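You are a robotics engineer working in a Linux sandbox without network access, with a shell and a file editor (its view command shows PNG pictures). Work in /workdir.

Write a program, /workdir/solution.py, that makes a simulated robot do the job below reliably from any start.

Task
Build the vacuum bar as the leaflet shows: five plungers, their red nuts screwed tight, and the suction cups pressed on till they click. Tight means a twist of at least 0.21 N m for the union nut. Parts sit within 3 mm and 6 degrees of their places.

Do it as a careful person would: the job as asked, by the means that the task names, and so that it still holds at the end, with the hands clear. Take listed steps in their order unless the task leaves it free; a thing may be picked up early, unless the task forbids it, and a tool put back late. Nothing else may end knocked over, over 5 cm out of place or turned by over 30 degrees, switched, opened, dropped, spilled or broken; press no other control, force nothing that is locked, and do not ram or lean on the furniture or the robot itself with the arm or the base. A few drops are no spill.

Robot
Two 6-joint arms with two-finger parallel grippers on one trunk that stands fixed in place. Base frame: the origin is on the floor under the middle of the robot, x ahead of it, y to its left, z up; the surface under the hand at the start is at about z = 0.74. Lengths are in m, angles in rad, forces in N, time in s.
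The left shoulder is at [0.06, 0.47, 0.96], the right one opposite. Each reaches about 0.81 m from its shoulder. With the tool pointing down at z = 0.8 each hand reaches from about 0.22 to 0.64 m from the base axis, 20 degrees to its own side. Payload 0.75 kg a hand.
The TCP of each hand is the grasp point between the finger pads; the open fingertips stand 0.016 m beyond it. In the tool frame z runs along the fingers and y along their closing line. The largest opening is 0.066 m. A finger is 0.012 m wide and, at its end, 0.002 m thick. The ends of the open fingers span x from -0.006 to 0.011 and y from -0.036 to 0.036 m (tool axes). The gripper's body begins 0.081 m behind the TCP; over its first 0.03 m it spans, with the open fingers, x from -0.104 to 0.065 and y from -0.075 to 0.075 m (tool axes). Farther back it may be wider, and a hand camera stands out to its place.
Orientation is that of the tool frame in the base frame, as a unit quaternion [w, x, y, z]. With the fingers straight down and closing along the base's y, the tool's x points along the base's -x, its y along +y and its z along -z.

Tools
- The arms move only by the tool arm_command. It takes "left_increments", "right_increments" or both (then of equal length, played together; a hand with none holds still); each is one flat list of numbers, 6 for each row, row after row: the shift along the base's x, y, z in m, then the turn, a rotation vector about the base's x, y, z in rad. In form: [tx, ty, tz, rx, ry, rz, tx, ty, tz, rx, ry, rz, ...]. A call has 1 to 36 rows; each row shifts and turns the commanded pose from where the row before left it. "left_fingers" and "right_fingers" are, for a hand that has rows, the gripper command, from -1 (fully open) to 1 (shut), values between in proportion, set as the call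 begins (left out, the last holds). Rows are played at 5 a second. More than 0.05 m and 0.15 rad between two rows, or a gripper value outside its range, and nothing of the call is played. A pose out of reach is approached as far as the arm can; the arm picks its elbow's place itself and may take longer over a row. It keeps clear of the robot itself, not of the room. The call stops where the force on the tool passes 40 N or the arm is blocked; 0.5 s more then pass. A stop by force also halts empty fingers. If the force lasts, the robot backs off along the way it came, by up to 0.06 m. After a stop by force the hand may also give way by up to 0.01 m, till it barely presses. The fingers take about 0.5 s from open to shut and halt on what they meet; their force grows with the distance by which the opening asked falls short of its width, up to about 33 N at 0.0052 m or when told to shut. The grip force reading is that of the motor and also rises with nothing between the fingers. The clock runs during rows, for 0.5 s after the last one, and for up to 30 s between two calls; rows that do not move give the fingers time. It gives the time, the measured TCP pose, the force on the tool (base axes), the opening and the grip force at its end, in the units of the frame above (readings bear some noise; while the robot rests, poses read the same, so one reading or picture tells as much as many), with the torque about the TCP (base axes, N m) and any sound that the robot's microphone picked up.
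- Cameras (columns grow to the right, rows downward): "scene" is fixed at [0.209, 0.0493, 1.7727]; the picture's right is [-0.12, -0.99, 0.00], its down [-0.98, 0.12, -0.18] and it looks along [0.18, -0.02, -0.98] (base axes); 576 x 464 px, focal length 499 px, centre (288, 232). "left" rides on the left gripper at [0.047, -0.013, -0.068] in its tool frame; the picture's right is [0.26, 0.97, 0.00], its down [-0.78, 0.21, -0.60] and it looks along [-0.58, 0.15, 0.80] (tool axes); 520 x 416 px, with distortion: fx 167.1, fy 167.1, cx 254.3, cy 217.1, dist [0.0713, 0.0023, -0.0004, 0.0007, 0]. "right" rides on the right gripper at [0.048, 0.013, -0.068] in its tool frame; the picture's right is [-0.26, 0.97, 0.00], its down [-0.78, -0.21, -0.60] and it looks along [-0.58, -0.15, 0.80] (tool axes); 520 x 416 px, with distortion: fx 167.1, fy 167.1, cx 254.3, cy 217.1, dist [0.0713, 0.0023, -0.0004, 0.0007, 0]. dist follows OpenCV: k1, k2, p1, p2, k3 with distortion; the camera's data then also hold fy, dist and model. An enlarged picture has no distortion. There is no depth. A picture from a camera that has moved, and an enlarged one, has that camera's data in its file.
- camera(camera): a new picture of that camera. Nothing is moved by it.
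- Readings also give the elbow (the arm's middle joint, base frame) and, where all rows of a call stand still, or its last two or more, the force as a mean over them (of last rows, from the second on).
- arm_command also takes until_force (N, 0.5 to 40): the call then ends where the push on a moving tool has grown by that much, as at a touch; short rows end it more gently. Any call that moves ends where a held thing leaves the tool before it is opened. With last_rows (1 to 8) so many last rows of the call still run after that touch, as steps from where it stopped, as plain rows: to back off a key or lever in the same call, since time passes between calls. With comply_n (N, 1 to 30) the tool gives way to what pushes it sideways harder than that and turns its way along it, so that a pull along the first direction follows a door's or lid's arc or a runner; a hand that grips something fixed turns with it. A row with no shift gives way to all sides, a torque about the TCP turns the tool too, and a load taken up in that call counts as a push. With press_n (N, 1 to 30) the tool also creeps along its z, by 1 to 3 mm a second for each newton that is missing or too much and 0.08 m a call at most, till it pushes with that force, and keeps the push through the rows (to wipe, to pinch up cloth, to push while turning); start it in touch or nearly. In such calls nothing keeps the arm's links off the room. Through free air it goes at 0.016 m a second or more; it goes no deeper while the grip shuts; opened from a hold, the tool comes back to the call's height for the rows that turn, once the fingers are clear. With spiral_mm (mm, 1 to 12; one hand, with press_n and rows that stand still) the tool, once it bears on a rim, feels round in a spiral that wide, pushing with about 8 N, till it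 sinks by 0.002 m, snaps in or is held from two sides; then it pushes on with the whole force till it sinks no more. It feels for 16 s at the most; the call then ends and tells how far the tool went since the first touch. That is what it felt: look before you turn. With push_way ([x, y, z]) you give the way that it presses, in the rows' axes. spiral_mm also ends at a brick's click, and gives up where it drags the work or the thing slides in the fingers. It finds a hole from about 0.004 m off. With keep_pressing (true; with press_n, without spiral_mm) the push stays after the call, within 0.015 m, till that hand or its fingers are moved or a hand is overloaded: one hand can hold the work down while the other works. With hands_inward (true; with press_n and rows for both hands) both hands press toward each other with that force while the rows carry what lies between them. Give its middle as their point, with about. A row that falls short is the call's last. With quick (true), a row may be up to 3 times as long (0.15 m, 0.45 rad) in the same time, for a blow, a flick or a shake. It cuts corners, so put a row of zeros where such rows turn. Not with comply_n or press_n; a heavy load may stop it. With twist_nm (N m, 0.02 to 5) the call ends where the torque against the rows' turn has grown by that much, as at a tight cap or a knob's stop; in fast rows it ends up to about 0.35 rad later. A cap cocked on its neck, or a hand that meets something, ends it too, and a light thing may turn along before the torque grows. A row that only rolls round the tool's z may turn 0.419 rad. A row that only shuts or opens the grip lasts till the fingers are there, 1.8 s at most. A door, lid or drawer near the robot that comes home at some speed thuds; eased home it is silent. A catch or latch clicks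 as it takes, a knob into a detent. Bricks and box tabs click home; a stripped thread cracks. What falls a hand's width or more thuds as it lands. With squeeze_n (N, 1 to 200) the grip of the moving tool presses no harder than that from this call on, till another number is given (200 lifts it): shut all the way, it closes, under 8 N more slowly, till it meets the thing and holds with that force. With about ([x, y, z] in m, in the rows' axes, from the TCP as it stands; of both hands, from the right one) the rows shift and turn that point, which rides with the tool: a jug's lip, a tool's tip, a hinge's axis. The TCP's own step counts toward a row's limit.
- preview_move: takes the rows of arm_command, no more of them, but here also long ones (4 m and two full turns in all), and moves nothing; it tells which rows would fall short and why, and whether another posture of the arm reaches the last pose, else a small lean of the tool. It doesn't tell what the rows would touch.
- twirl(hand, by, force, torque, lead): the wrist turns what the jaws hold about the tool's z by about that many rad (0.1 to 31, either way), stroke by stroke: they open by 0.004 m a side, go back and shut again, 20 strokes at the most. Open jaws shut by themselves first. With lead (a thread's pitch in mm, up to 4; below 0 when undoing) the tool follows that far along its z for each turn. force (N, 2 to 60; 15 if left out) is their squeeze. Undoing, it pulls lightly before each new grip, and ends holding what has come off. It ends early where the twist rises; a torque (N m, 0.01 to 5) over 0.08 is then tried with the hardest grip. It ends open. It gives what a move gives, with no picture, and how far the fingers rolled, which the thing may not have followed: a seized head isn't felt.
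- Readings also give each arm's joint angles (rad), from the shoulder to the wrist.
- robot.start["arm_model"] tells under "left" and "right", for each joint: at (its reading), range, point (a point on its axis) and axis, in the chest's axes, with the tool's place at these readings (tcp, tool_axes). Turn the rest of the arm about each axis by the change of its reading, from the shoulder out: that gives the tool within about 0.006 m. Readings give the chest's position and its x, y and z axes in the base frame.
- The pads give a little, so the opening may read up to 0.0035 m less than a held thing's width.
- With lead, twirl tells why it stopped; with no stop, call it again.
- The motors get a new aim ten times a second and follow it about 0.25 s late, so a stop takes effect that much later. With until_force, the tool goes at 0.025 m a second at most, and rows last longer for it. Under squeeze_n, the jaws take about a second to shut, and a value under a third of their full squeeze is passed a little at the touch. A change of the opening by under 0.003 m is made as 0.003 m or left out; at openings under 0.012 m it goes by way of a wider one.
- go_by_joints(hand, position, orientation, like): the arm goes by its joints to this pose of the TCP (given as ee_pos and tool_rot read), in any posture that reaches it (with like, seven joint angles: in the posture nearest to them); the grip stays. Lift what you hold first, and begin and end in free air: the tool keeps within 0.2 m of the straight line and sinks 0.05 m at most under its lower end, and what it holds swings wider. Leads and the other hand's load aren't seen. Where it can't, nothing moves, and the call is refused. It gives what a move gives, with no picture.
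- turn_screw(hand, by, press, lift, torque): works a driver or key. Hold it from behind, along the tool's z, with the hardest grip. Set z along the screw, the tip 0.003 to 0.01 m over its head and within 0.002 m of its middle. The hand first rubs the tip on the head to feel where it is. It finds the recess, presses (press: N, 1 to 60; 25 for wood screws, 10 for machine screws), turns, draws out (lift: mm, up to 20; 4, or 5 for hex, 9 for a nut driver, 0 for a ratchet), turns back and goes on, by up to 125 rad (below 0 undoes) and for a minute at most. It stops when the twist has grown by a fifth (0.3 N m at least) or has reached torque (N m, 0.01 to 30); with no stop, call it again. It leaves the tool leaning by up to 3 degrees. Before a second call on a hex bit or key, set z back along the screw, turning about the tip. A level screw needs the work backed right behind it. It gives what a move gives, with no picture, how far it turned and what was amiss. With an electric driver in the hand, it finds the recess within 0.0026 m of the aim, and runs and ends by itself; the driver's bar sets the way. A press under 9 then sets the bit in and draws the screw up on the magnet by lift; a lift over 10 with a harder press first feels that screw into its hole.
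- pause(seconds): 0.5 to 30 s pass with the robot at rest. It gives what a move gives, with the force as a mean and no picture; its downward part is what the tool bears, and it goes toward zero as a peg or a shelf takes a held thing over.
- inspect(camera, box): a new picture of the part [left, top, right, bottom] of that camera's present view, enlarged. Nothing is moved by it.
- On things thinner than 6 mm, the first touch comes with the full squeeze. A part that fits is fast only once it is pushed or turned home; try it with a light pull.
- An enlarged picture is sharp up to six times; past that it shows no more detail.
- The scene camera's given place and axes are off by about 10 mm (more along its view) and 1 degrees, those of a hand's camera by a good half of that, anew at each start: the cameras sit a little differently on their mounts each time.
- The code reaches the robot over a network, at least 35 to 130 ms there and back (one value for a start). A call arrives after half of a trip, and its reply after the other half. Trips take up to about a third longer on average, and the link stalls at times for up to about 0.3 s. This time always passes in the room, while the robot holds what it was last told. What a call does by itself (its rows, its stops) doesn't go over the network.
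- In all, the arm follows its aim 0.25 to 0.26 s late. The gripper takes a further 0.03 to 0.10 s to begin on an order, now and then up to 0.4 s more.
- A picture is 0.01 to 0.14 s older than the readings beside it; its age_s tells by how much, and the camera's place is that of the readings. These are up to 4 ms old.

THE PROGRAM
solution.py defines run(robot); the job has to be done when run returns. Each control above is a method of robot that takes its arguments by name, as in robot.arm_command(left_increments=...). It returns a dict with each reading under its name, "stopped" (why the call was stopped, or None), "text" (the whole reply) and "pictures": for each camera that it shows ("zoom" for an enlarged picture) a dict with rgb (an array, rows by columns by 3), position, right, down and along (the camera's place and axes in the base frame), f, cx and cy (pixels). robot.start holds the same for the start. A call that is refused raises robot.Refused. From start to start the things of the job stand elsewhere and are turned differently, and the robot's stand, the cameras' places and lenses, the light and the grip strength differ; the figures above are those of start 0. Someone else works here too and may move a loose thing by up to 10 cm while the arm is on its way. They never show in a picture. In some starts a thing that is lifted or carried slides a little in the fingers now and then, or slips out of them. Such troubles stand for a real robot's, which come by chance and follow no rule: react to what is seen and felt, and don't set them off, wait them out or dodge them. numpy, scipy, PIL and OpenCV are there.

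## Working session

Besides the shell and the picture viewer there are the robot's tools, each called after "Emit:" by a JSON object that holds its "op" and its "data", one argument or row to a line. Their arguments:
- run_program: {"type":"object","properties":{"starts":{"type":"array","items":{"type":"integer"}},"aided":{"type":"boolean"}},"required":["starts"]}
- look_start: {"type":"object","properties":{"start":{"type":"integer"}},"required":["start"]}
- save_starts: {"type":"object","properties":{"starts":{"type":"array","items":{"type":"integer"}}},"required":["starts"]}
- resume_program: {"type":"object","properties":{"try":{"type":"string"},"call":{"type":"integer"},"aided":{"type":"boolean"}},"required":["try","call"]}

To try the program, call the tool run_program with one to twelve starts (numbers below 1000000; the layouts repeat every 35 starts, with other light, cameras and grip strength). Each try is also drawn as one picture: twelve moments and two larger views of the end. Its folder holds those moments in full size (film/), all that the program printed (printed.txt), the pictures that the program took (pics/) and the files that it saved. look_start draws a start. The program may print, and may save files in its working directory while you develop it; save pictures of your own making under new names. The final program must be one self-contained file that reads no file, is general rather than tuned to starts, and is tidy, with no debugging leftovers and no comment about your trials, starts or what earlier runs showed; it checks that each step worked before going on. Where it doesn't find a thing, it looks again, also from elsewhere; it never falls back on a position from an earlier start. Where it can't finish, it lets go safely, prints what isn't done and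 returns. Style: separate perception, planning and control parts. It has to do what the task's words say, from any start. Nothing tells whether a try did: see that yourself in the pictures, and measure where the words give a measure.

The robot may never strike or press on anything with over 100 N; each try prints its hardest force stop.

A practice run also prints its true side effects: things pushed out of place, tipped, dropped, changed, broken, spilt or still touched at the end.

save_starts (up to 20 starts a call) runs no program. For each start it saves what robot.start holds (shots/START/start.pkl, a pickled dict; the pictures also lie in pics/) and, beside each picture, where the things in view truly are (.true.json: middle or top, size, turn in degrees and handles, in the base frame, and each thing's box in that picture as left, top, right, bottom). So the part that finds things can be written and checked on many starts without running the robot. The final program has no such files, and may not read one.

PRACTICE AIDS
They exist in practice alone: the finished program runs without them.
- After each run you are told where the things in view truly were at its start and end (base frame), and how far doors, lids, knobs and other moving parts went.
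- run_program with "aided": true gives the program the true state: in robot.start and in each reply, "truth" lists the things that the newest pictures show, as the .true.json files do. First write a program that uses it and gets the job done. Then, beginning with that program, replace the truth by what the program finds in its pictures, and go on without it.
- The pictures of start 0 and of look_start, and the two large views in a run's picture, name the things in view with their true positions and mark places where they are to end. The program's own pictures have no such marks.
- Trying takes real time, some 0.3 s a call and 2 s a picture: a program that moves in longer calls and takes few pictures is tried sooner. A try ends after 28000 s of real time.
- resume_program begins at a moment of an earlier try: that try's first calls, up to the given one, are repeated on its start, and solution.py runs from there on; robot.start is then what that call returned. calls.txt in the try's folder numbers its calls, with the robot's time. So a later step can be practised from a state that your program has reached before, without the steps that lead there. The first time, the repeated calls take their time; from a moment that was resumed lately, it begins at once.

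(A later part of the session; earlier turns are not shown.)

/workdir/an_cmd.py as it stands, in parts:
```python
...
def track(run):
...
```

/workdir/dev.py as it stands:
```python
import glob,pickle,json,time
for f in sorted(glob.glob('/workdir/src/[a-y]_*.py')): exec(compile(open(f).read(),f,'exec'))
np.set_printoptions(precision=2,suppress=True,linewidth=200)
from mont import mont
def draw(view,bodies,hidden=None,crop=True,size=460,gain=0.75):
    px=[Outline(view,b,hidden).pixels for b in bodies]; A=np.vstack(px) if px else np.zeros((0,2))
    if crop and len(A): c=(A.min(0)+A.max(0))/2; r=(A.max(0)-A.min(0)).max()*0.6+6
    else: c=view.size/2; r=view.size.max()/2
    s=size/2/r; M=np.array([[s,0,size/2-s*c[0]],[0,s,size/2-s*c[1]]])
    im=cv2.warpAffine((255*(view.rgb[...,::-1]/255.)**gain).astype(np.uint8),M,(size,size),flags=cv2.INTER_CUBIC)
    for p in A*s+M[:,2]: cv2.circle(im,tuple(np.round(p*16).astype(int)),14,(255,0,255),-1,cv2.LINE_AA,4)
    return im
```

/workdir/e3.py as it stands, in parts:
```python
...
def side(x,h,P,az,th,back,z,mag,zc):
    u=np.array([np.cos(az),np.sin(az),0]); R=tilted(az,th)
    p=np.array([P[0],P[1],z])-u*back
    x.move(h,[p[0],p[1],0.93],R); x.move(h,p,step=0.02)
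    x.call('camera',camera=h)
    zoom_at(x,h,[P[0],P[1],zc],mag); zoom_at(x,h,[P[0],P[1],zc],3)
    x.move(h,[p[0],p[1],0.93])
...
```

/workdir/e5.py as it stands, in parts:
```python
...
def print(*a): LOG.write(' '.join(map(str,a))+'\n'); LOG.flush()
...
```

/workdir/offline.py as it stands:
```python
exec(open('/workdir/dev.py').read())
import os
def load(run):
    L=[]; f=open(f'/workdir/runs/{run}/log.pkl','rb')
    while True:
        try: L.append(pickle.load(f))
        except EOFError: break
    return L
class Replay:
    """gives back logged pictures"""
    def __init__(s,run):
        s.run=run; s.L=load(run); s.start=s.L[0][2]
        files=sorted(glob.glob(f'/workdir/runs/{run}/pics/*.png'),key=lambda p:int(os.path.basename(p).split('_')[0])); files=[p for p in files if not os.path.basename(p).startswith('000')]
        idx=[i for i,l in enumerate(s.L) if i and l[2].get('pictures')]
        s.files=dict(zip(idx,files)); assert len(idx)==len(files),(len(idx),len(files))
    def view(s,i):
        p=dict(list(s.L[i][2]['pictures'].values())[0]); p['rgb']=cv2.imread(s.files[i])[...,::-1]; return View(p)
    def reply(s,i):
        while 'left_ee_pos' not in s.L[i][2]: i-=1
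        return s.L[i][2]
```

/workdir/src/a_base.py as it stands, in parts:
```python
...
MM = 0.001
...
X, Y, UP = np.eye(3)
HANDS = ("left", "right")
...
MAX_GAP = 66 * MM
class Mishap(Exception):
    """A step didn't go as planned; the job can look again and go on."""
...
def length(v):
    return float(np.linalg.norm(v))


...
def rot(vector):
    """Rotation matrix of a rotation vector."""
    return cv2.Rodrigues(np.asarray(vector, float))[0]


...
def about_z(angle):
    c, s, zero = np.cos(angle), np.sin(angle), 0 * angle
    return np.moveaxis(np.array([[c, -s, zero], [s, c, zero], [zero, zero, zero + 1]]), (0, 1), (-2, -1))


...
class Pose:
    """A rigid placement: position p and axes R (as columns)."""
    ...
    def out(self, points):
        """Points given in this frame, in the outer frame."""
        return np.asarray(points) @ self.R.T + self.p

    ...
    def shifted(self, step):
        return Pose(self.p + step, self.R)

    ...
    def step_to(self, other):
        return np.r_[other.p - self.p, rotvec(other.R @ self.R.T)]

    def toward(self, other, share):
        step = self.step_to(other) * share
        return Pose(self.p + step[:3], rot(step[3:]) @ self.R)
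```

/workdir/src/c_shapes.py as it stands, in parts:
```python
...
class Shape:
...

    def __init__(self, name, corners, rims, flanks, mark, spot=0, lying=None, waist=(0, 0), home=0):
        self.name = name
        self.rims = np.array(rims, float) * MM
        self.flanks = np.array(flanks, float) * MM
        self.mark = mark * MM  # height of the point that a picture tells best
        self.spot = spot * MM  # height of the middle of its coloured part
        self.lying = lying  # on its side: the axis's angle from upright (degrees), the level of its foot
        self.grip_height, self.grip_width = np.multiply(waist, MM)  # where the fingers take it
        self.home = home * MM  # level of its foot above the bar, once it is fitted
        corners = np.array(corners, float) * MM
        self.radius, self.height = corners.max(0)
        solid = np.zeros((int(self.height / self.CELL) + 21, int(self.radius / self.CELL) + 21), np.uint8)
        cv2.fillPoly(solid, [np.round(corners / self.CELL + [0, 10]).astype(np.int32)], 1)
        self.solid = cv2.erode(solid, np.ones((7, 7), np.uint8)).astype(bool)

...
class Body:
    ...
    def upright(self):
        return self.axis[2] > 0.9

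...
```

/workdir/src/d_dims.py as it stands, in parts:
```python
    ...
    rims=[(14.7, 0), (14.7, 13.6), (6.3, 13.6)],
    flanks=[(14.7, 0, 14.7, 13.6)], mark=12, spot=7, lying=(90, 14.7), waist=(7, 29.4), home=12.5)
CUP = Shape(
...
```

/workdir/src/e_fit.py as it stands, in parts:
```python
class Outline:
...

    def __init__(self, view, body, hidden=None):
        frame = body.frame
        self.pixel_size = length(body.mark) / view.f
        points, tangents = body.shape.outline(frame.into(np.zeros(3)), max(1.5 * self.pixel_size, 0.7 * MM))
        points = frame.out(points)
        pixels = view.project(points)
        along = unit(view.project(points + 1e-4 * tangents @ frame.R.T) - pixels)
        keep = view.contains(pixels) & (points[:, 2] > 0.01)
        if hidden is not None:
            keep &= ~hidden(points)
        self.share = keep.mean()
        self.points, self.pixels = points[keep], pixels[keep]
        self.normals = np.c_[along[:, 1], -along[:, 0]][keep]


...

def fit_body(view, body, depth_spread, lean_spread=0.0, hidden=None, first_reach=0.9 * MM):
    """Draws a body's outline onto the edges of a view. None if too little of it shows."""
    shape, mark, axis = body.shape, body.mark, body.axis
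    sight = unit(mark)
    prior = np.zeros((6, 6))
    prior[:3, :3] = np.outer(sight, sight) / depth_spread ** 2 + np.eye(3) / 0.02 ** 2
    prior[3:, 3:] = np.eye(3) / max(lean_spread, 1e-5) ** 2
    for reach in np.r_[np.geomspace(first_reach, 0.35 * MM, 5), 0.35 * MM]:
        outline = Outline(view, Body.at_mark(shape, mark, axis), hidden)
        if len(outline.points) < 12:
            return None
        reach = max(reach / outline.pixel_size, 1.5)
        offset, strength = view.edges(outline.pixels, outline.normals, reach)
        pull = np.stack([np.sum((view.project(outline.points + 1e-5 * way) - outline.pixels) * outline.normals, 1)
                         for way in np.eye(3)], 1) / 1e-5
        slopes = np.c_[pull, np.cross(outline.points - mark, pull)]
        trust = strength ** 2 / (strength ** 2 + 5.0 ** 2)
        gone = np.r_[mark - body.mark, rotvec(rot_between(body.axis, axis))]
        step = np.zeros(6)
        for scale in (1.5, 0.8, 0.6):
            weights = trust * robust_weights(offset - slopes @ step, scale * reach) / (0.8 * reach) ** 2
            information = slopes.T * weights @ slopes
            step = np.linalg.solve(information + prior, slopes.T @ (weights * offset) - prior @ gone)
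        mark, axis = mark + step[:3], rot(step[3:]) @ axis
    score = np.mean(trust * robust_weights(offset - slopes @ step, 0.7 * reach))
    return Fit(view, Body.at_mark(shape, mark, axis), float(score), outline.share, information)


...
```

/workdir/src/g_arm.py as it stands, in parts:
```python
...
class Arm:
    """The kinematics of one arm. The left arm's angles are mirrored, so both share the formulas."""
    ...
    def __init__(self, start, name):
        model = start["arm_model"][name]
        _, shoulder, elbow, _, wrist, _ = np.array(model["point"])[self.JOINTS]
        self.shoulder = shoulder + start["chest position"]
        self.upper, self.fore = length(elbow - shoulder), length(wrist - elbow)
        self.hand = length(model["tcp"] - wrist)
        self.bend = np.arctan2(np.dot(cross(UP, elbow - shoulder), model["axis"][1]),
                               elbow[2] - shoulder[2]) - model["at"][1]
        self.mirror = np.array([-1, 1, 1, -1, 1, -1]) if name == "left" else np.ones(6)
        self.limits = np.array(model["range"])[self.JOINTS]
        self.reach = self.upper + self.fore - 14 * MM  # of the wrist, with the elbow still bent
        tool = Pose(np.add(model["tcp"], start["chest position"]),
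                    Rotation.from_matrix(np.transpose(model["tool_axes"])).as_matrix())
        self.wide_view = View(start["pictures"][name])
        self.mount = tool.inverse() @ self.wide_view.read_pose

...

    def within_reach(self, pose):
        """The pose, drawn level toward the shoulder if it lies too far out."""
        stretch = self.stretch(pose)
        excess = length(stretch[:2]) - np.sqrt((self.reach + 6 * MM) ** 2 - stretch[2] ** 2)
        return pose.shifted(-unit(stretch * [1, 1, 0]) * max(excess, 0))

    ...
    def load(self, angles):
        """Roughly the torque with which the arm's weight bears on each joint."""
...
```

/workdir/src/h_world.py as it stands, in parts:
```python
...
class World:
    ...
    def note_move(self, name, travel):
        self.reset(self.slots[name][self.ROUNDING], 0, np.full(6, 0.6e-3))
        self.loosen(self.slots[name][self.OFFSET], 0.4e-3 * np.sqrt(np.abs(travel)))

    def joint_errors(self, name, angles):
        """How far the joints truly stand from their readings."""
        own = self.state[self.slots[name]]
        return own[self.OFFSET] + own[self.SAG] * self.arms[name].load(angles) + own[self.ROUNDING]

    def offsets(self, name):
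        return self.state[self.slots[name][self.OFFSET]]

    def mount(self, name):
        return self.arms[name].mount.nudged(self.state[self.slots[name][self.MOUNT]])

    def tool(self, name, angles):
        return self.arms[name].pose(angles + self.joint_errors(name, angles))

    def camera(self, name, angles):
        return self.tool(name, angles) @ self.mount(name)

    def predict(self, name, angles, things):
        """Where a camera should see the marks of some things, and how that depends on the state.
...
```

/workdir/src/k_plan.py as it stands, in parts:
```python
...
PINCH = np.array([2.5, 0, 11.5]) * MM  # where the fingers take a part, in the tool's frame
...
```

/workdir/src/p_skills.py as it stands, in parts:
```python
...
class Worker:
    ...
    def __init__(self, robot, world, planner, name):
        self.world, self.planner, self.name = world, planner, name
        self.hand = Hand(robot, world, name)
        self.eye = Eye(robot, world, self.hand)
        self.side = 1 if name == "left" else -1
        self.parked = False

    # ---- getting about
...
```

```bash
cd /workdir && sed -n '/^\[344\] CHECK/,/^\[419\] CHECK/p' runs/014_start0/out.txt | cut -c1-150
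```

```text
[344] CHECKPOINT t 458 [1, 1, 1, 1, 1]
[344]  .search(.) -> True 
[345] l.adopt(<<run_path>.Fit object at 0x7fcb31af59d0>) -> None Body(nut,[342.5 -66.3 740.2],[0.0 0.0 57.3]) 0.79
[345] l.scan() -> None cccccnnnnn bar [447.6 13.7 93.1] off [-0.8 -0.3 0.4 1.5 -2.6 1.2] tz 740.2
[345]  .search(.) -> True 
[345]  .next_move(nut,((Fit(socket,0,0.0),Fit(plunger,0,1.8)),(Fit(socket,1,0.0),Fit(plunger,1,1.8)),(Fit(socket,2,0.0),Fit(plunger,2,1.8)),(Fit(socke
[345] l.park()
[346]   . l t466 n28 p [301.0 515.7 1057.2] az 91 F [3.6 2.1 3.7] T -0.02 gap 45.5    
[346] r.pick(Part(nut),0.1745)
[347]   . r t471 n22 p [316.1 -239.6 892.5] az -160 F [-4.7 -3.8 1.1] T 0.02 gap 46.3    
[348]   r.scan() -> None cccccnnnnn bar [447.6 13.7 93.1] off [-0.8 -0.2 0.4 1.1 -0.5 -1.1] tz 740.2
[349]   sight Part(nut) True rel [-0.1 2.6 -152.3] chg [0.0 -0.0 -0.0]
[350]   . r t474 n6 p [314.6 -238.4 790.4] az -160 F [2.0 0.8 4.1] T 0.05 gap 46.3    
[351]   sight Part(nut) True rel [1.2 1.4 -50.2] chg [0.2 -0.1 -0.1]
[352]   . r t475 n2 p [317.1 -236.6 750.9] az -160 F [1.1 0.3 3.9] T 0.07 gap 46.3    
[353]   sight Part(nut) True rel [-1.0 -0.2 -10.6] chg [0.5 0.1 0.1]
[354]   . r t476 n1 p [315.2 -238.1 746.6] az -160 F [2.5 1.1 2.9] T 0.06 gap 46.3    
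[355]   . r t477 n1 p [313.7 -238.2 746.7] az -160 F [-4.7 -4.0 2.1] T 0.07 gap 46.3    
[356]   . r t478 n1 p [315.2 -236.9 746.1] az -160 F [-2.8 -3.2 2.2] T -0.02 gap 46.3    
[357]   . r t479 n3 p [315.7 -236.7 746.6] az -161 F [-4.2 -2.9 2.0] T -0.07 gap 28.4    {'squeeze_n': 200}
[358]   . r t482 n10 p [316.9 -235.3 896.0] az -160 F [-0.4 0.7 -6.1] T -0.05 gap 28.4    
[359]   r.sight_held() -> True pinch [0.4 -0.0 -1.4] axis [10.4 0.2]
[359] r.fit(Fit(nut,0,12.5))
[360]   . r t485 n14 p [455.5 -126.1 891.7] az 135 F [-8.4 -7.7 -1.4] T -0.02 gap 28.4    
[361]   r.sight_held() -> True pinch [0.5 -0.0 -1.5] axis [10.4 0.2]
[362]   sight Fit(plunger,0,1.8) True rel [-0.8 0.0 -102.1] chg [-0.6 -0.0 -0.3]
[363]   . r t487 n2 p [455.7 -124.5 870.6] az 135 F [0.8 1.1 3.1] T 0.01 gap 28.4    
[364]   r.sight_held(.,(Fit(plunger,0,1.8))) -> True pinch [0.5 -0.0 -1.4] axis [10.4 0.5]
[364]   sight Fit(plunger,0,1.8) True rel [-1.1 -1.3 -80.6] chg [-0.3 0.3 0.0]
[364]   r.line_up(Fit(plunger,0,1.8),.)
[365]     . r t488 n1 p [454.8 -125.7 856.2] az 135 F [1.8 1.2 3.5] T 0.03 gap 28.4    
[366]     r.sight_held(.,(Fit(plunger,0,1.8))) -> True pinch [0.5 -0.0 -1.3] axis [10.4 0.5]
[366]     sight Fit(plunger,0,1.8) True rel [-0.1 -0.1 -66.2] chg [-0.1 0.3 0.1]
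[366]   r.lower_nut(Fit(nut,0,12.5),.,0.05975)
[367]     . r t490 n7 p [453.9 -126.4 837.6] az 135 F [0.8 0.7 3.4] T -0.09 gap 28.4    
[368]     r.sight_held(.,(Fit(plunger,0,1.8))) -> True pinch [0.5 -0.1 -1.4] axis [10.7 0.4]
[368]     sight Fit(plunger,0,1.8) True rel [1.0 0.7 -47.4] chg [0.1 0.2 0.3]
[369]     . r t491 n1 p [455.1 -125.1 835.8] az 135 F [-0.2 -0.7 2.0] T 0.04 gap 28.4    
[370]     . r t493 n5 p [455.3 -125.0 826.1] az 135 F [1.4 0.9 2.9] T -0.02 gap 28.4    
[371]     . r t495 n5 p [455.4 -125.0 811.8] az 135 F [3.0 3.1 6.0] T -0.04 gap 28.1    
[371]   lower_nut -> True 
[371]   r.release()
[372]     . r t495 n1 p [454.9 -125.5 811.2] az 135 F [1.5 1.6 7.0] T 0.04 gap 28.1    
[373]     . r t497 n3 p [455.1 -125.7 811.2] az 135 F [0.5 0.4 1.3] T -0.04 gap 46.1    {'squeeze_n': 200}
[373]   r.check_seat(Fit(nut,0,17.5))
[374]     sight Fit(plunger,0,1.8) True rel [-0.8 -1.1 -21.5] chg [-0.5 -0.9 -0.2]
[374]     r.seat_of(Fit(nut,0,17.5),0.0125,0.0445) -> (0.01583,6.029e-09) 
[374]   check_seat -> (0.01583,6.029e-09) 
[375]   . r t500 n7 p [454.2 -126.4 890.0] az 135 F [-0.3 -0.3 -6.2] T 0.00 gap 46.1    
[375] CHECKPOINT t 500 [2, 1, 1, 1, 1]
[375]  .search(.) -> True 
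[375]  .strokes(Fit(nut,0,15.8)) -> (right,Body(nut,[0.8 0.0 18.5],[-0.0 -0.0 -57.3]),arr(68,)) 
[375] l.park()
[375] r.tighten(Fit(nut,0,15.8),Body(nut,[0.8 0.0 18.5],[-0.0 -0.0 -57.3]),arr(68,))
[376]   . r t506 n26 p [456.1 -124.9 860.5] az -59 F [1.4 1.8 2.8] T -0.04 gap 41.9    
[376]   r.check_seat(Fit(nut,0,15.8))
[377]     sight Fit(plunger,0,1.8) True rel [-3.1 -2.1 -70.3] chg [-1.3 -0.3 0.4]
[377]     r.seat_of(Fit(nut,0,15.8),0.0125,0.0445) -> (0.01637,7.679e-09) 
[377]   check_seat -> (0.01637,7.679e-09) 
[378]   . r t508 n3 p [453.6 -127.0 810.3] az -60 F [2.2 1.8 2.4] T -0.02 gap 41.9    
[379]   . r t508 n1 p [453.9 -126.7 809.7] az -60 F [-3.1 -3.3 -1.0] T 0.05 gap 41.9    
[380]   . r t509 n1 p [454.1 -126.7 811.6] az -60 F [-1.9 -2.5 -3.8] T 0.03 gap 41.9    
[381]   . r t511 n3 p [454.6 -126.1 812.2] az -60 F [3.3 3.8 0.5] T -0.04 gap 29.0    {'squeeze_n': 200}
[382]   . r t521 n36 p [451.5 -126.5 809.8] az 27 F [0.4 0.9 5.3] T 0.08 gap 29.2    {'twist_nm': 0.15}
[383]   . r t524 n8 p [453.6 -126.3 810.4] az -35 F [3.3 3.1 8.4] T 0.06 gap 29.0    {'twist_nm': 0.15}
[384]   . r t531 n36 p [455.1 -130.4 807.9] az -144 F [9.5 8.7 -2.5] T 0.01 gap 41.9    
[385]   . r t534 n11 p [455.8 -127.6 809.7] az -60 F [10.5 8.8 -3.2] T -0.05 gap 41.9    
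[385]   r.check_seat(Fit(nut,0,16.4))
[386]     sight Fit(plunger,0,1.8) True rel [-4.2 -0.2 -19.8] chg [-1.6 -0.6 0.1]
[386]     r.seat_of(Fit(nut,0,16.4),0.0125,0.0445) -> (0.01455,5.102e-09) 
[386]   check_seat -> (0.01455,5.102e-09) 
[387]   . r t535 n1 p [453.4 -126.6 808.9] az -60 F [9.1 9.1 -3.5] T 0.05 gap 41.9    
[388]   . r t537 n3 p [452.6 -126.6 808.3] az -60 F [8.7 7.0 0.0] T -0.02 gap 28.3    {'squeeze_n': 200}
[389]   . r t548 n36 p [447.5 -126.7 807.6] az 27 F [2.6 3.5 4.3] T 0.01 gap 28.1    {'twist_nm': 0.15}
[390]   . r t551 n8 p [448.4 -126.6 807.3] az -34 F [2.2 2.1 5.2] T 0.06 gap 27.9    {'twist_nm': 0.15}
[391]   . r t559 n36 p [453.3 -130.0 808.7] az -144 F [11.0 9.8 -2.9] T -0.02 gap 42.8    
[392]   . r t562 n11 p [454.2 -128.3 809.9] az -60 F [10.4 9.4 -3.1] T 0.00 gap 42.8    
[392]   r.check_seat(Fit(nut,0,14.5))
[393]     sight Fit(plunger,0,1.8) True rel [-6.9 0.5 -19.9] chg [-4.3 -0.0 0.1]
[393]     r.seat_of(Fit(nut,0,14.5),0.0125,0.0445) -> (0.01363,4.251e-09) 
[393]   check_seat -> (0.01363,4.251e-09) 
[394]   . r t563 n1 p [450.4 -127.0 810.1] az -60 F [10.4 8.5 -3.0] T 0.00 gap 42.8    
[395]   . r t564 n1 p [448.8 -126.9 809.3] az -60 F [10.5 8.8 -1.9] T -0.01 gap 42.8    
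[396]   . r t566 n3 p [448.4 -127.8 808.2] az -60 F [8.9 8.3 -0.2] T -0.02 gap 28.6    {'squeeze_n': 200}
[397]   . r t576 n36 p [445.5 -127.2 808.2] az 26 F [4.4 3.6 5.8] T 0.08 gap 28.1    {'twist_nm': 0.15}
[398]   . r t578 n8 p [446.0 -127.3 807.1] az -35 F [5.3 3.5 6.3] T 0.01 gap 27.9    {'twist_nm': 0.15}
[399]   . r t586 n36 p [448.3 -130.0 807.8] az -144 F [10.7 9.5 -3.1] T -0.04 gap 41.9    
[400]   . r t588 n11 p [449.3 -126.5 810.1] az -60 F [9.5 8.7 -2.6] T 0.02 gap 41.9    
[400]   r.check_seat(Fit(nut,0,13.6))
[401]     sight Fit(plunger,0,1.8) True rel [-4.7 -2.0 -20.2] chg [-2.8 -0.6 0.0]
[401]     r.seat_of(Fit(nut,0,13.6),0.0125,0.0445) -> (0.01168,7.001e-09) 
[401]   check_seat -> (0.01168,7.001e-09) 
[402]   . r t590 n1 p [444.5 -126.1 807.0] az -60 F [10.5 9.1 -2.6] T 0.04 gap 41.9    
[403]   . r t590 n1 p [446.1 -127.4 807.7] az -60 F [10.3 9.8 -2.9] T 0.01 gap 41.9    
[404]   . r t592 n3 p [445.8 -127.6 807.2] az -60 F [6.4 6.7 0.0] T -0.03 gap 29.0    {'squeeze_n': 200}
[405]   . r t598 n36 p [443.0 -130.9 808.3] az -176 F [-0.3 0.7 1.8] T -0.23 gap 27.9 stopped in row 17 (right hand): the torque grew by the amount as
[406]   . r t599 n1 p [442.6 -130.1 807.9] az -179 F [5.5 4.2 5.4] T 0.30 gap 27.9    
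[407]   . r t600 n1 p [442.0 -130.0 807.5] az 179 F [-0.5 -0.4 1.8] T 0.30 gap 27.9    
[408]   . r t600 n1 p [442.2 -130.3 807.5] az 177 F [-11.3 -9.2 8.6] T 0.32 gap 27.9    
[409]   . r t601 n1 p [442.9 -130.2 808.1] az 176 F [-11.1 -10.9 9.0] T 0.25 gap 27.9    
[410]   . r t602 n1 p [442.8 -130.1 808.1] az 175 F [-10.7 -9.8 7.5] T 0.39 gap 27.9    
[411]   . r t603 n1 p [442.8 -130.1 808.1] az 174 F [-10.2 -9.7 7.8] T 0.31 gap 27.9    
[412]   . r t604 n1 p [442.5 -130.4 808.1] az 174 F [-9.8 -9.7 8.0] T 0.29 gap 27.9    
[413]   . r t605 n1 p [442.5 -129.9 808.1] az 173 F [-2.6 -3.9 10.0] T 0.39 gap 27.9    
[414]   . r t605 n1 p [442.9 -130.3 808.1] az 173 F [-3.7 -4.1 10.2] T 0.38 gap 27.9    
[415]   . r t606 n1 p [442.9 -130.3 808.1] az 172 F [-4.7 -3.9 9.4] T 0.30 gap 27.9    
[415]   r.release()
[416]     . r t607 n1 p [442.9 -130.3 808.1] az 173 F [-2.7 -2.6 8.3] T -0.26 gap 27.9    
[417]     . r t610 n3 p [442.5 -129.9 808.1] az 174 F [0.5 -0.6 -0.1] T -0.05 gap 45.9    {'squeeze_n': 200}
[417]   r.check_seat(Fit(nut,0,12.5))
[418]     sight Fit(plunger,0,1.8) True rel [0.3 2.4 -18.2] chg [-1.8 1.0 0.0]
[418]     r.seat_of(Fit(nut,0,12.5),0.0125,0.0445) -> (0.01153,5.195e-09) 
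[418]   check_seat -> (0.01153,5.195e-09) 
[419]   . r t612 n7 p [441.4 -129.9 888.1] az 176 F [0.6 0.6 -5.7] T 0.01 gap 45.9    
[419] CHECKPOINT t 612 [2, 1, 1, 1, 1]
```

```bash
cd /workdir && cat > an_e2.py <<'EOF'
exec(open('/workdir/an_cmd.py').read().split("if __name__")[0])
np.set_printoptions(formatter={'float':lambda v:'%5.1f'%v})
for run in ('014_start0','014_start7'):
    T=track(run); seen={n:0 for n in HANDS}; G={}
    for s in T:
        if s['reset']: seen[s['n']]+=1; print(run,'reset',s['i'],s['n'],s['r']['stopped'],'e',s['e']*1e3)
        elif s['step'][2]<-0.015 and np.hypot(*s['step'][:2])<0.01 and s['M'].p[2]<0.93: G.setdefault((s['n'],seen[s['n']]),[]).append(s['e']*1e3)
    for k in sorted(G): print(run,k,len(G[k]),np.mean(G[k],0),np.std(G[k],0))
    print([ (s['i'],s['n'],s['e']*1e3) for s in T[:3]])
EOF
./py an_e2.py | cut -c1-260
```

```text
014_start0 reset 325 right None e [  6.9   2.7 -16.4   2.2 -47.8   6.7]
014_start0 reset 405 right stopped in row 17 (right hand): the torque grew by the amount asked; the commanded pose is now the measured one e [ -0.8  -6.2  -2.8 -77.8 -96.7 -2752.1]
014_start0 reset 535 right stopped in row 16 (right hand): the torque grew by the amount asked; the commanded pose is now the measured one e [ -0.8  -3.5   0.4 -40.7 -60.8 -2881.2]
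014_start0 ('left', 0) 19 [  1.9   0.4  -3.5  16.2  -1.8   2.2] [  0.9   1.5   2.0   3.1   3.9   4.3]
014_start0 ('right', 0) 13 [  2.5  -0.2  -2.1 -13.6  -8.7  -1.8] [  1.5   0.9   3.1   5.0  11.9   3.5]
014_start0 ('right', 1) 7 [ -2.1  -2.3  -5.7   9.7 -10.6   6.7] [  0.8   0.7   1.8  11.9  16.6   3.0]
014_start0 ('right', 2) 6 [ -2.7   0.2  -7.1 -14.4  -9.3 -25.8] [  0.4   0.7   1.6  13.5   9.9   2.4]
[(1, 'right', array([ -0.4,  -0.1,  -4.7, -15.2, -12.3,  -0.3])), (2, 'left', array([  1.9,   0.9,  -4.1,   5.0,   7.5,   3.2])), (3, 'left', array([  1.7,   1.1,  -3.5,   4.9,   4.4,   4.7]))]
014_start7 reset 298 left stopped in row 17 (left hand): the torque grew by the amount asked; the commanded pose is now the measured one e [  2.7  -2.7   4.5 -108.1  46.9 -2670.9]
014_start7 reset 439 left stopped in row 18 (left hand): the torque grew by the amount asked; the commanded pose is now the measured one e [ -3.7  -2.6  -8.0 -94.6  71.1 -2565.6]
014_start7 reset 547 right stopped in row 14 (right hand): the torque grew by the amount asked; the commanded pose is now the measured one e [  4.9   2.2   2.6 -107.1  88.1 -3123.8]
014_start7 ('left', 0) 15 [  0.5  -0.1  -3.2   9.6   1.9   1.5] [  1.2   1.8   2.4   8.0   8.7   4.4]
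014_start7 ('left', 1) 8 [ -2.4  -0.6 -10.1  -9.3  -0.9 -21.1] [  1.1   0.9   1.2  14.1  11.7   5.2]
014_start7 ('right', 0) 22 [  1.6   2.2  -0.6 -13.1  -9.6  -1.2] [  1.1   2.0   5.0  11.8  14.8   4.2]
[(1, 'right', array([ -0.8,  -1.9,  -6.3, -16.6, -10.4,  -2.6])), (2, 'left', array([  3.1,   0.8,   1.8,   2.8, -10.0,   3.1])), (3, 'left', array([  1.5,   0.2,   1.5,  -0.4,  -7.1,   3.1]))]
```

```bash
cd /workdir && cat t_plan.py; awk '{print $4}' runs/014_start0/calls.txt runs/014_start7/calls.txt | sort | uniq -c; ls -la --time-style=full-iso runs/014_start0/ | head -8; ls -la --time-style=full-iso runs/014_start7/ | head -5; ls --time-style=full-iso -l runs/014_start0/pics | sed -n '2p;$p';  ls --time-style=full-iso -l runs/014_start7/pics | sed -n '2p;$p'
```

```text
exec(open('/workdir/dev.py').read())
import sys
names = {'spring plunger': PLUNGER, 'union nut': NUT, 'suction cup': CUP}
def make(n):
    start = pickle.load(open(f'shots/{n}/start.pkl','rb'))
    world = World({name: Arm(start, name) for name in HANDS})
    things = json.load(open(f'shots/{n}/pics/000_scene.true.json'))['things']
    for t in things:
        if t['name']=='vacuum bar':
            world.reset(world.bar, [t['centre'][0], t['centre'][1], (t['yaw']%180)*DEG], [.001]*3); world.bar_known=True
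        elif t['name'] in names:
            s=names[t['name']]
            if t['tilt']>45:
                axis,level=s.on_side(t['yaw']*DEG); b=Body(s,np.r_[t['centre'][:2],.74+level]-axis*s.height/2*[1,1,0],axis)
            else: b=Body(s,np.r_[t['centre'][:2],.74])
            world.add_part(b,.001)
    return world
def ground(cls, world):
    along, beyond, _ = np.moveaxis(world.bar_frame().into(cls.grid(0)) * [1, -1, 1], -1, 0)
    g=cls.grid(0)
    heights=np.where((g[...,0]<.22)|(g[...,0]>.8)|(np.abs(g[...,1])>.6),cls.FLAT_THINGS,-1.)
    heights[(np.abs(np.abs(along) - 151 * MM) < 16 * MM) & (np.abs(beyond) < 46 * MM)] = cls.FLAT_THINGS
    heights[(np.abs(along) < 185 * MM) & (np.abs(beyond) < 21 * MM)] = BAR_TOP
    return heights.astype(np.float32)
Obstacles.ground=classmethod(ground)
if __name__=='__main__':
  for n in map(int,sys.argv[1:]):
    world=make(n); planner=Planner(world); out=[]; t0=time.process_time(); tmax=0
    try:
      for count,shape in enumerate((PLUNGER,NUT,CUP),1):
        for k in range(14):
            stacks=[s for s in world.stacks if len(s)==count]
            if not stacks: break
            t=time.process_time()
            name,lean,part,target=all(len(s)==1 for s in world.stacks) and planner.early_move() or planner.next_move(shape,stacks); tmax=max(tmax,time.process_time()-t)
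            c0=planner.closing(name,part,lean)
            world.loose.remove(part)
            if isinstance(target,Fitting):
                c1=planner.closing(name,target,lean)
                world.stacks[target.number].append(target); s=f'{name[0]}{lean/DEG:.0f}>{target.number}'
                if shape is NUT:
                    nm,g,cl=planner.strokes(target); s+=f'[{nm[0]}{lean_of(g)/DEG:.0f}:{(cl[0]-cl[-1])/DEG:.0f}]'
            else:
                world.add_part(target,.001); s=f'{name[0]}{lean/DEG:.0f}>T{"L" if target.lying else ""}{target.shape.name[0]}'
            out.append(s)
        out.append('|')
    except Mishap as e: out.append('MISHAP '+str(e))
    print(n,world.state[world.bar]*[1,1,1/DEG],' '.join(out),'cpu %.1f max %.1f'%(time.process_time()-t0,tmax),flush=True)
    738 arm_command
    165 camera
    326 inspect
total 845784
drwxr-xr-x  4 agent agent    16384 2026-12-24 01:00:18.960227958 +0000 .
drwxr-xr-x 23 agent agent     4096 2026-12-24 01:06:43.564244180 +0000 ..
-rw-r--r--  1 agent agent    12915 1970-01-01 00:00:00.000000000 +0000 calls.txt
drwxr-xr-x  2 agent agent     4096 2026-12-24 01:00:18.728227949 +0000 film
-rw-r--r--  1 agent agent  1085958 1970-01-01 00:00:00.000000000 +0000 film.png
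-rw-r--r--  1 agent agent    19005 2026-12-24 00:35:42.751845899 +0000 fit_0010_0001.jpg
-rw-r--r--  1 agent agent    19220 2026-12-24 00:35:42.944595467 +0000 fit_0010_0002.jpg
total 923576
drwxr-xr-x  4 agent agent    12288 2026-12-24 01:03:04.252234930 +0000 .
drwxr-xr-x 23 agent agent     4096 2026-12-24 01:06:43.564244180 +0000 ..
-rw-r--r--  1 agent agent    14068 1970-01-01 00:00:00.000000000 +0000 calls.txt
drwxr-xr-x  2 agent agent     4096 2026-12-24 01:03:03.996234919 +0000 film
-rw-r--r-- 1 agent agent    273 1970-01-01 00:00:00.000000000 +0000 000_left.json
-rw-r--r-- 1 agent agent 216177 1970-01-01 00:00:00.000000000 +0000 641_zoom.png
-rw-r--r-- 1 agent agent    274 1970-01-01 00:00:00.000000000 +0000 000_left.json
-rw-r--r-- 1 agent agent 241421 1970-01-01 00:00:00.000000000 +0000 693_zoom.png
```

```bash
cd /workdir && df -h . | tail -1; for s in 0 7; do ls --time-style=full-iso -l runs/014_start$s/fit_* | awk '{print $7,$9}' | sed -n '1p;100p;200p;$p'; done; ls -laS runs/014_start0 | head -4; rm runs/014_start*/state_*.pkl; du -sh runs; ./py t_plan.py $(seq 0 19) 2>&1 | cut -c1-250
```

```text
/dev/vda        252G  3.8G   78G   5% /
00:35:42.751845899 runs/014_start0/fit_0010_0001.jpg
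00:40:03.577012915 runs/014_start0/fit_0173_0100.jpg
00:52:24.518743748 runs/014_start0/fit_0455_0200.jpg
00:59:30.286137550 runs/014_start0/fit_0588_0236.jpg
00:35:43.205723473 runs/014_start7/fit_0010_0001.jpg
00:40:38.068702656 runs/014_start7/fit_0197_0100.jpg
00:55:28.187603338 runs/014_start7/fit_0490_0200.jpg
01:02:18.083365188 runs/014_start7/fit_0637_0238.jpg
total 845784
-rw-r--r--  1 agent agent 29278026 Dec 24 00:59 state_584.pkl
-rw-r--r--  1 agent agent 28836335 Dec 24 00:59 state_579.pkl
-rw-r--r--  1 agent agent 28394792 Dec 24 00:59 state_574.pkl
722M	runs
0 [ 0.44  0.01 93.  ] l15>2 r5>0 l0>3 l0>4 l25>1 | r15>2[l20:160] r5>1[r0:335] l10>4[l0:330] l0>3[l0:330] r-5>0[r0:330] | r15>2 r5>1 r0>0 r30>3 l25>4 | cpu 21.0 max 2.3
1 [ 0.44 -0.07 90.  ] l25>Tc l15>3 l0>4 l25>2 r15>0 r15>1 | r10>3[r15:140] r0>1[r0:330] r0>0[r0:330] r0>2[r0:330] l10>4[l0:330] | r15>3 l15>4 r0>0 r0>1 r0>2 | cpu 23.3 max 2.4
2 [ 0.52 -0.08 96.  ] l25>3 l10>4 r25>2 r10>1 r5>0 | r20>3[r25:90] r10>2[r20:150] l10>4[l20:145] r5>1[r0:330] r0>0[r0:330] | r20>3 l20>4 r10>2 r-5>1 r-5>0 | cpu 19.5 max 2.2
3 [  0.55   0.15 104.  ] l-95>TLp l95>TLp l-50>0 l-50>1 l10>2 l0>4 l0>3 | l35>0[r45:55] l20>1[l25:105] l10>2[l0:330] l0>3[l0:335] l0>4[l0:335] | r40>0 l30>1 l20>2 r0>Tc l0>4 l10>3 | cpu 29.0 max 2.9
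4 [ 0.49 -0.02 90.  ] l10>3 l25>2 r5>1 l0>4 r0>0 | l10>3[l20:150] r0>0[r0:330] l0>4[l0:330] r25>1[r0:330] l40>2[r25:125] | r15>2 r30>3 r5>1 l40>4 r0>0 | cpu 23.4 max 3.4
5 [ 0.5   0.08 89.  ] l25>1 l0>4 l0>3 l20>2 r30>0 | r10>0[r15:145] l5>4[l0:330] l0>3[l0:330] l25>2[l0:330] r40>1[l25:105] | r25>1 r10>0 l0>3 r0>Tc l0>4 r40>2 | cpu 21.6 max 2.2
6 [ 0.43  0.08 92.  ] l0>3 l5>4 l0>2 l20>1 l25>0 | l10>1[l10:160] l0>3[l0:330] l0>2[l0:330] r10>0[r0:335] l-5>4[l0:330] | r15>1 r0>0 r25>2 r0>Tc l0>3 r0>Tc l0>4 | cpu 22.5 max 2.2
7 [ 0.42  0.12 95.  ] l15>0 l5>1 l0>4 l0>3 l0>2 | r5>0[r0:330] l5>1[l0:330] l0>4[l0:330] l0>2[l0:330] l0>3[l0:330] | r10>0 r20>1 r0>Tc l0>4 r35>2 l20>3 | cpu 22.0 max 2.2
8 [ 0.48  0.02 91.  ] l15>2 l30>1 l5>3 r15>0 l0>4 | r20>2[l25:125] r10>1[r15:150] l5>3[l0:335] r0>0[r0:330] l0>4[l0:330] | r15>1 l10>3 r0>0 r35>2 l20>4 | cpu 21.5 max 2.2
9 [  0.53   0.1  103.  ] r25>0 l25>1 l10>2 l0>3 l0>4 | r25>0[r40:100] l25>1[l25:75] l10>2[l15:150] l0>3[l0:330] l-5>4[l0:335] | r25>0 r35>1 l25>2 l0>3 r0>Tc l0>4 | cpu 22.4 max 2.3
10 [ 0.48  0.08 91.  ] l30>Tn r30>Tc l25>1 r10>0 l5>2 l0>3 l0>4 | r25>1[l25:125] r10>0[r10:150] l25>2[l0:335] l5>3[l0:330] l5>4[l0:330] | r20>1 r10>0 l0>3 l10>4 r35>2 | cpu 23.4 max 2.3
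11 [ 0.47  0.06 87.  ] l10>2 r5>0 l0>4 l25>1 l15>3 | l0>4[l0:330] r20>0[r0:330] l25>1[r25:140] r35>2[l0:330] l25>3[l0:330] | r15>1 r25>2 r0>0 l0>4 l35>3 | cpu 21.5 max 2.2
12 [ 0.49 -0.02 88.  ] l30>Tc l10>3 r25>1 l0>4 l30>2 r0>0 | r15>2[r25:125] l10>3[l20:150] l0>4[l0:330] r5>1[r0:330] r0>0[r0:330] | r15>2 r30>3 r5>1 l25>4 r0>0 | cpu 24.3 max 2.4
13 [ 0.52  0.12 90.  ] l25>0 l15>1 l5>2 l0>3 l0>4 | r20>0[r35:120] l10>2[l0:335] l0>4[l0:330] r35>1[l25:125] l0>3[l0:330] | r20>0 l0>3 r35>1 l0>4 l20>2 | cpu 21.0 max 2.3
14 [ 0.5   0.23 91.  ] l15>0 l0>3 l0>4 l5>2 l5>1 | l15>0[l0:330] l0>4[l0:335] l0>1[l0:330] l0>3[l0:330] l-5>2[l0:330] | r40>0 l0>4 l20>3 l30>2 l40>1 | cpu 23.2 max 2.6
15 [ 0.46  0.02 90.  ] l25>Tn l15>2 l0>3 r5>0 l0>4 l30>1 | l15>2[l15:135] r10>1[r0:330] l0>3[l0:330] l0>4[l0:335] r0>0[r0:330] | r10>1 r20>2 l15>4 r0>0 r35>3 | cpu 24.1 max 2.4
16 [ 0.48  0.04 89.  ] l40>Tn l15>2 l25>1 r25>0 l0>4 l20>3 | r15>1[r20:135] l15>2[l20:140] r5>0[r0:330] l5>3[l0:330] l0>4[l0:330] | r15>1 r25>2 r5>0 l0>4 r40>3 | cpu 23.3 max 2.3
17 [ 0.44 -0.07 90.  ] r20>Tc l10>3 r0>0 l0>4 r25>1 l30>2 | r15>3[r15:140] l0>4[l0:330] r0>2[r0:330] r0>1[r0:330] r-5>0[r0:330] | r10>3 l0>4 r0>2 r0>1 r0>0 | cpu 23.6 max 2.4
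18 [ 0.44  0.01 90.  ] l10>2 r25>0 l0>4 l25>1 l0>3 | l10>2[l15:150] l0>3[l0:330] l0>4[l0:330] r5>0[r0:330] l25>1[r0:335] | r15>2 r0>1 l0>4 r-5>0 r30>3 | cpu 20.3 max 2.3
19 [ 0.54  0.13 83.  ] r25>0 l15>1 l10>2 l0>3 l0>4 | r25>0[r40:110] l15>1[l25:120] l10>2[l10:170] l0>3[l0:330] l0>4[l0:330] | r25>0 r40>1 l10>2 r0>Tc l5>3 l0>4 | cpu 20.5 max 2.1
```

```bash
cd /workdir && cp -r src tmp/src_v2 && cat > src/m_control.py <<'EOF'


# ======================================================================
# Control: one arm
# ======================================================================

class Hand:
    """Moves one arm. The poses that it takes and tells are true ones, as the world has them.

    The soft joints trail the pose that they are told, the aim. The hand learns by how much
    they do so when the tool comes down, and adds what friction takes on a rise or a swing.
    A lag is a shift and a turn in the arm's own axes: outward, sideways, up.
    """
    RISE_LAG = np.array([2.8 * MM, 0, 17 * MM, 0, -0.036, 0])
    SWING_LAG = 0.003
    ROWS_PER_CALL = 36

    def __init__(self, robot, world, name):
        self.robot, self.world, self.name = robot, world, name
        self.arm = world.arms[name]
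        self.reply = robot.start
        self.aim, self.aim_known = self.arm.pose(self.angles), True
        self.lag = np.array([1.6 * MM, 0, -3.5 * MM, 0.015 * self.arm.side, 0, 0])
        self.rising, self.swing, self.came_down = False, 0.0, False
        self.held = None  # the body in the fingers, in the tool's frame

    # ---- readings

    def reading(self, key):
        return np.array(self.reply[f"{self.name}_{key}"])

    @property
    def angles(self):
        return self.reading("joint angles")[Arm.JOINTS] * self.arm.mirror

    @property
    def motors(self):
        """The joint readings, less their rounding as far as the camera has shown it."""
        return self.angles + self.world.rounding(self.name)

    @property
    def gap(self):
        return float(self.reading("finger_gap"))

    @property
    def pose(self):
        return self.world.tool(self.name, self.angles)

    @property
    def camera(self):
        return self.world.camera(self.name, self.angles)

    @property
    def twist(self):
        """The torque with which the fingers turn something clockwise about the upright."""
        fingers = self.pose.R[:, 2]
        return float(self.reading("wrist_torque") @ fingers / fingers[2])

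    def heard(self, *sounds):
        return any(sound in str(self.reply.get("heard", "")) for sound in sounds)

    def miss(self, pose, point=PINCH):
        """How far to the side a point of the tool is from where a pose would have it."""
        return length((pose.out(point) - self.pose.out(point))[:2])

    # ---- the aim

    def aim_for(self, motors):
        """The aim that brings the motors to some angles."""
        axes, lag = about_z(motors[0]), self.lag + self.rising * self.RISE_LAG
        pose = self.arm.pose(motors + self.swing * np.eye(6)[0])
        return self.arm.within_reach(Pose(pose.p + axes @ lag[:3], rot(axes @ lag[3:]) @ pose.R), 4 * MM)

    def learn(self):
        """After a free descent, corrects the lag by what came of it, or else finds a lost aim again."""
        if self.came_down:
            expected = self.aim_for(self.motors)
            if self.aim_known:
                self.lag += 0.7 * np.ravel(expected.step_to(self.aim).reshape(2, 3) @ about_z(self.motors[0]))
            else:
                self.aim, self.aim_known = expected, True
        self.came_down = False

    def command(self, rows, gap=None, **options):
        options[f"{self.name}_increments"] = [float(value) for value in np.ravel(rows)]
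        if gap is not None:
            options[f"{self.name}_fingers"] = float(np.clip(1 - 2 * gap / MAX_GAP, -1, 1))
        before, self.reply = self.angles, self.robot.arm_command(**options)
        self.world.note_move(self.name, self.angles - before)

    def send(self, rows, **options):
        """Plays rows. False if they ended early: at the twist that was asked for, or for want of reach."""
        for first in range(0, len(rows), self.ROWS_PER_CALL):
            self.command(rows[first:first + self.ROWS_PER_CALL], **options)
            stopped = self.reply["stopped"]
            if stopped or "out of reach" in self.reply["text"]:
                self.aim, self.aim_known = self.arm.pose(self.angles), False
                if stopped and "torque grew" not in stopped:
                    raise Mishap(f"the {self.name} arm stopped: {stopped}")
                return False
        for row in rows:
            self.aim = Pose(self.aim.p + row[:3], rot(row[3:]) @ self.aim.R)
        return True

    # ---- moves

    def grip(self, gap, rest=3, **options):
        self.learn()
        self.send(np.zeros((rest, 6)), gap=gap, **options)

    def roll(self, angle, **options):
        """Turns the tool about its own axis, by the last joint alone."""
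        self.learn()
        count = int(abs(angle) / 0.41) + 1
        return self.send([np.r_[0, 0, 0, self.aim.R[:, 2] * angle / count]] * count, **options)

    def play(self, path, rest=0, push=None, **options):
        """Follows a path of true joint angles. With a push (newtons, downward) it is to touch something."""
        self.learn()
        steps = [self.motors] + [angles - self.world.bias(self.name, angles) for angles in path]
        strain = self.arm.strain(steps[-1], -(push or 0) * UP)
        aim, rows, drop = self.aim, [], 0.0
        for before, after in zip(steps, steps[1:]):
            shift = self.arm.pose(after).p - self.arm.pose(before).p
            if shift[2] > 2 * MM or length(shift[:2]) > 15 * MM:
                self.rising, drop = True, 0.0
            elif shift[2] < -0.5 * MM:
                self.rising, drop = False, drop - shift[2]
            self.swing = np.clip(self.swing + 8 * (after[0] - before[0]), -self.SWING_LAG, self.SWING_LAG)
            last, aim = aim, self.aim_for(after + strain)
            step = last.step_to(aim)
            count = int(max(length(step[:3]) / 0.049, length(step[3:]) / 0.149)) + 1
            rows += [step / count] * count
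        done = self.send(rows + [np.zeros(6)] * rest, **options)
        self.came_down = done and push is None and drop > 2 * MM
        return done

    def line(self, start, goal, pace=0.03):
        """Joint angles along a straight way, at most `pace` apart, and closer toward the end."""
        step = start.step_to(goal)
        count = int(1.5 * max(length(step[:3]) / pace, length(step[3:]) / 0.11)) + 1
        shares = np.sin(np.linspace(0, np.pi / 2, count + 1)[1:])
        return [self.arm.angles(self.arm.within_reach(start.toward(goal, share))) for share in shares]

    def move(self, pose, pace=0.03, **options):
        """Goes straight up or down to a pose, making up for any small miss to the side at the outset."""
        start = pose.shifted((self.pose.p[2] - pose.p[2]) * UP)
        return self.play(self.line(start, pose, pace), **options)

    def settle(self, pose, tolerance):
        """Comes down to a pose, and does so again from a little higher if it ends too far to the side."""
        for again in (False, True, True):
            if again:
                self.move(pose.shifted(9 * MM * UP))
            self.move(pose, 0.01)
            if self.miss(pose) < tolerance:
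                break
EOF
python3 - <<'EOF'
import re
def sub(path, a, b, n=1):
    s = open(path).read(); assert s.count(a) >= 1, (path, a); open(path, 'w').write(s.replace(a, b) if n == 0 else s.replace(a, b, n))
sub('src/g_arm.py', '''        self.mirror = np.array([-1, 1, 1, -1, 1, -1]) if name == "left" else np.ones(6)
''', '''        self.side = 1 if name == "left" else -1
        self.mirror = np.array([-self.side, 1, 1, -self.side, 1, -self.side])
''')
sub('src/g_arm.py', '''    def within_reach(self, pose):
        """The pose, drawn level toward the shoulder if it lies too far out."""
        stretch = self.stretch(pose)
        excess = length(stretch[:2]) - np.sqrt((self.reach + 6 * MM) ** 2 - stretch[2] ** 2)
''', '''    def within_reach(self, pose, spare=8 * MM):
        """The pose, drawn level toward the shoulder if the arm has too little length to spare for it."""
        stretch = self.stretch(pose)
        excess = length(stretch[:2]) - np.sqrt((self.upper + self.fore - spare) ** 2 - stretch[2] ** 2)
''')
sub('src/h_world.py', '''    def joint_errors(self, name, angles):
        """How far the joints truly stand from their readings."""
        own = self.state[self.slots[name]]
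        return own[self.OFFSET] + own[self.SAG] * self.arms[name].load(angles) + own[self.ROUNDING]

    def offsets(self, name):
        return self.state[self.slots[name][self.OFFSET]]
''', '''    def offsets(self, name):
        return self.state[self.slots[name][self.OFFSET]]

    def bias(self, name, angles):
        """How far the joints truly stand from their motors."""
        return self.offsets(name) + self.state[self.slots[name][self.SAG]] * self.arms[name].load(angles)

    def rounding(self, name):
        return self.state[self.slots[name][self.ROUNDING]]

    def true_angles(self, name, angles):
        return angles + self.bias(name, angles) + self.rounding(name)
''')
sub('src/h_world.py', 'angles + self.joint_errors(name, angles)', 'self.true_angles(name, angles)', 0)
sub('src/c_shapes.py', 'def __init__(self, name, corners, rims, flanks, mark, spot=0, lying=None, waist=(0, 0), home=0):',
    'def __init__(self, name, corners, rims, flanks, mark, spot=0, lying=None, waist=(0, 0), home=0, slack=0.35):')
sub('src/c_shapes.py', '''        corners = np.array(corners, float) * MM
''', '''        self.slack = slack * MM  # how far its true edges stray from the round ones
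        corners = np.array(corners, float) * MM
''')
sub('src/d_dims.py', 'waist=(7, 29.4), home=12.5)', 'waist=(7, 29.4), home=12.5, slack=0.7)')
sub('src/e_fit.py', 'np.r_[np.geomspace(first_reach, 0.35 * MM, 5), 0.35 * MM]', 'np.r_[np.geomspace(0.9 * MM, shape.slack, 5), shape.slack]')
sub('src/e_fit.py', 'hidden=None, first_reach=0.9 * MM):', 'hidden=None):')
EOF
grep -n "joint_errors\|first_reach" src/*.py w.py
```

```text
(no output)
```

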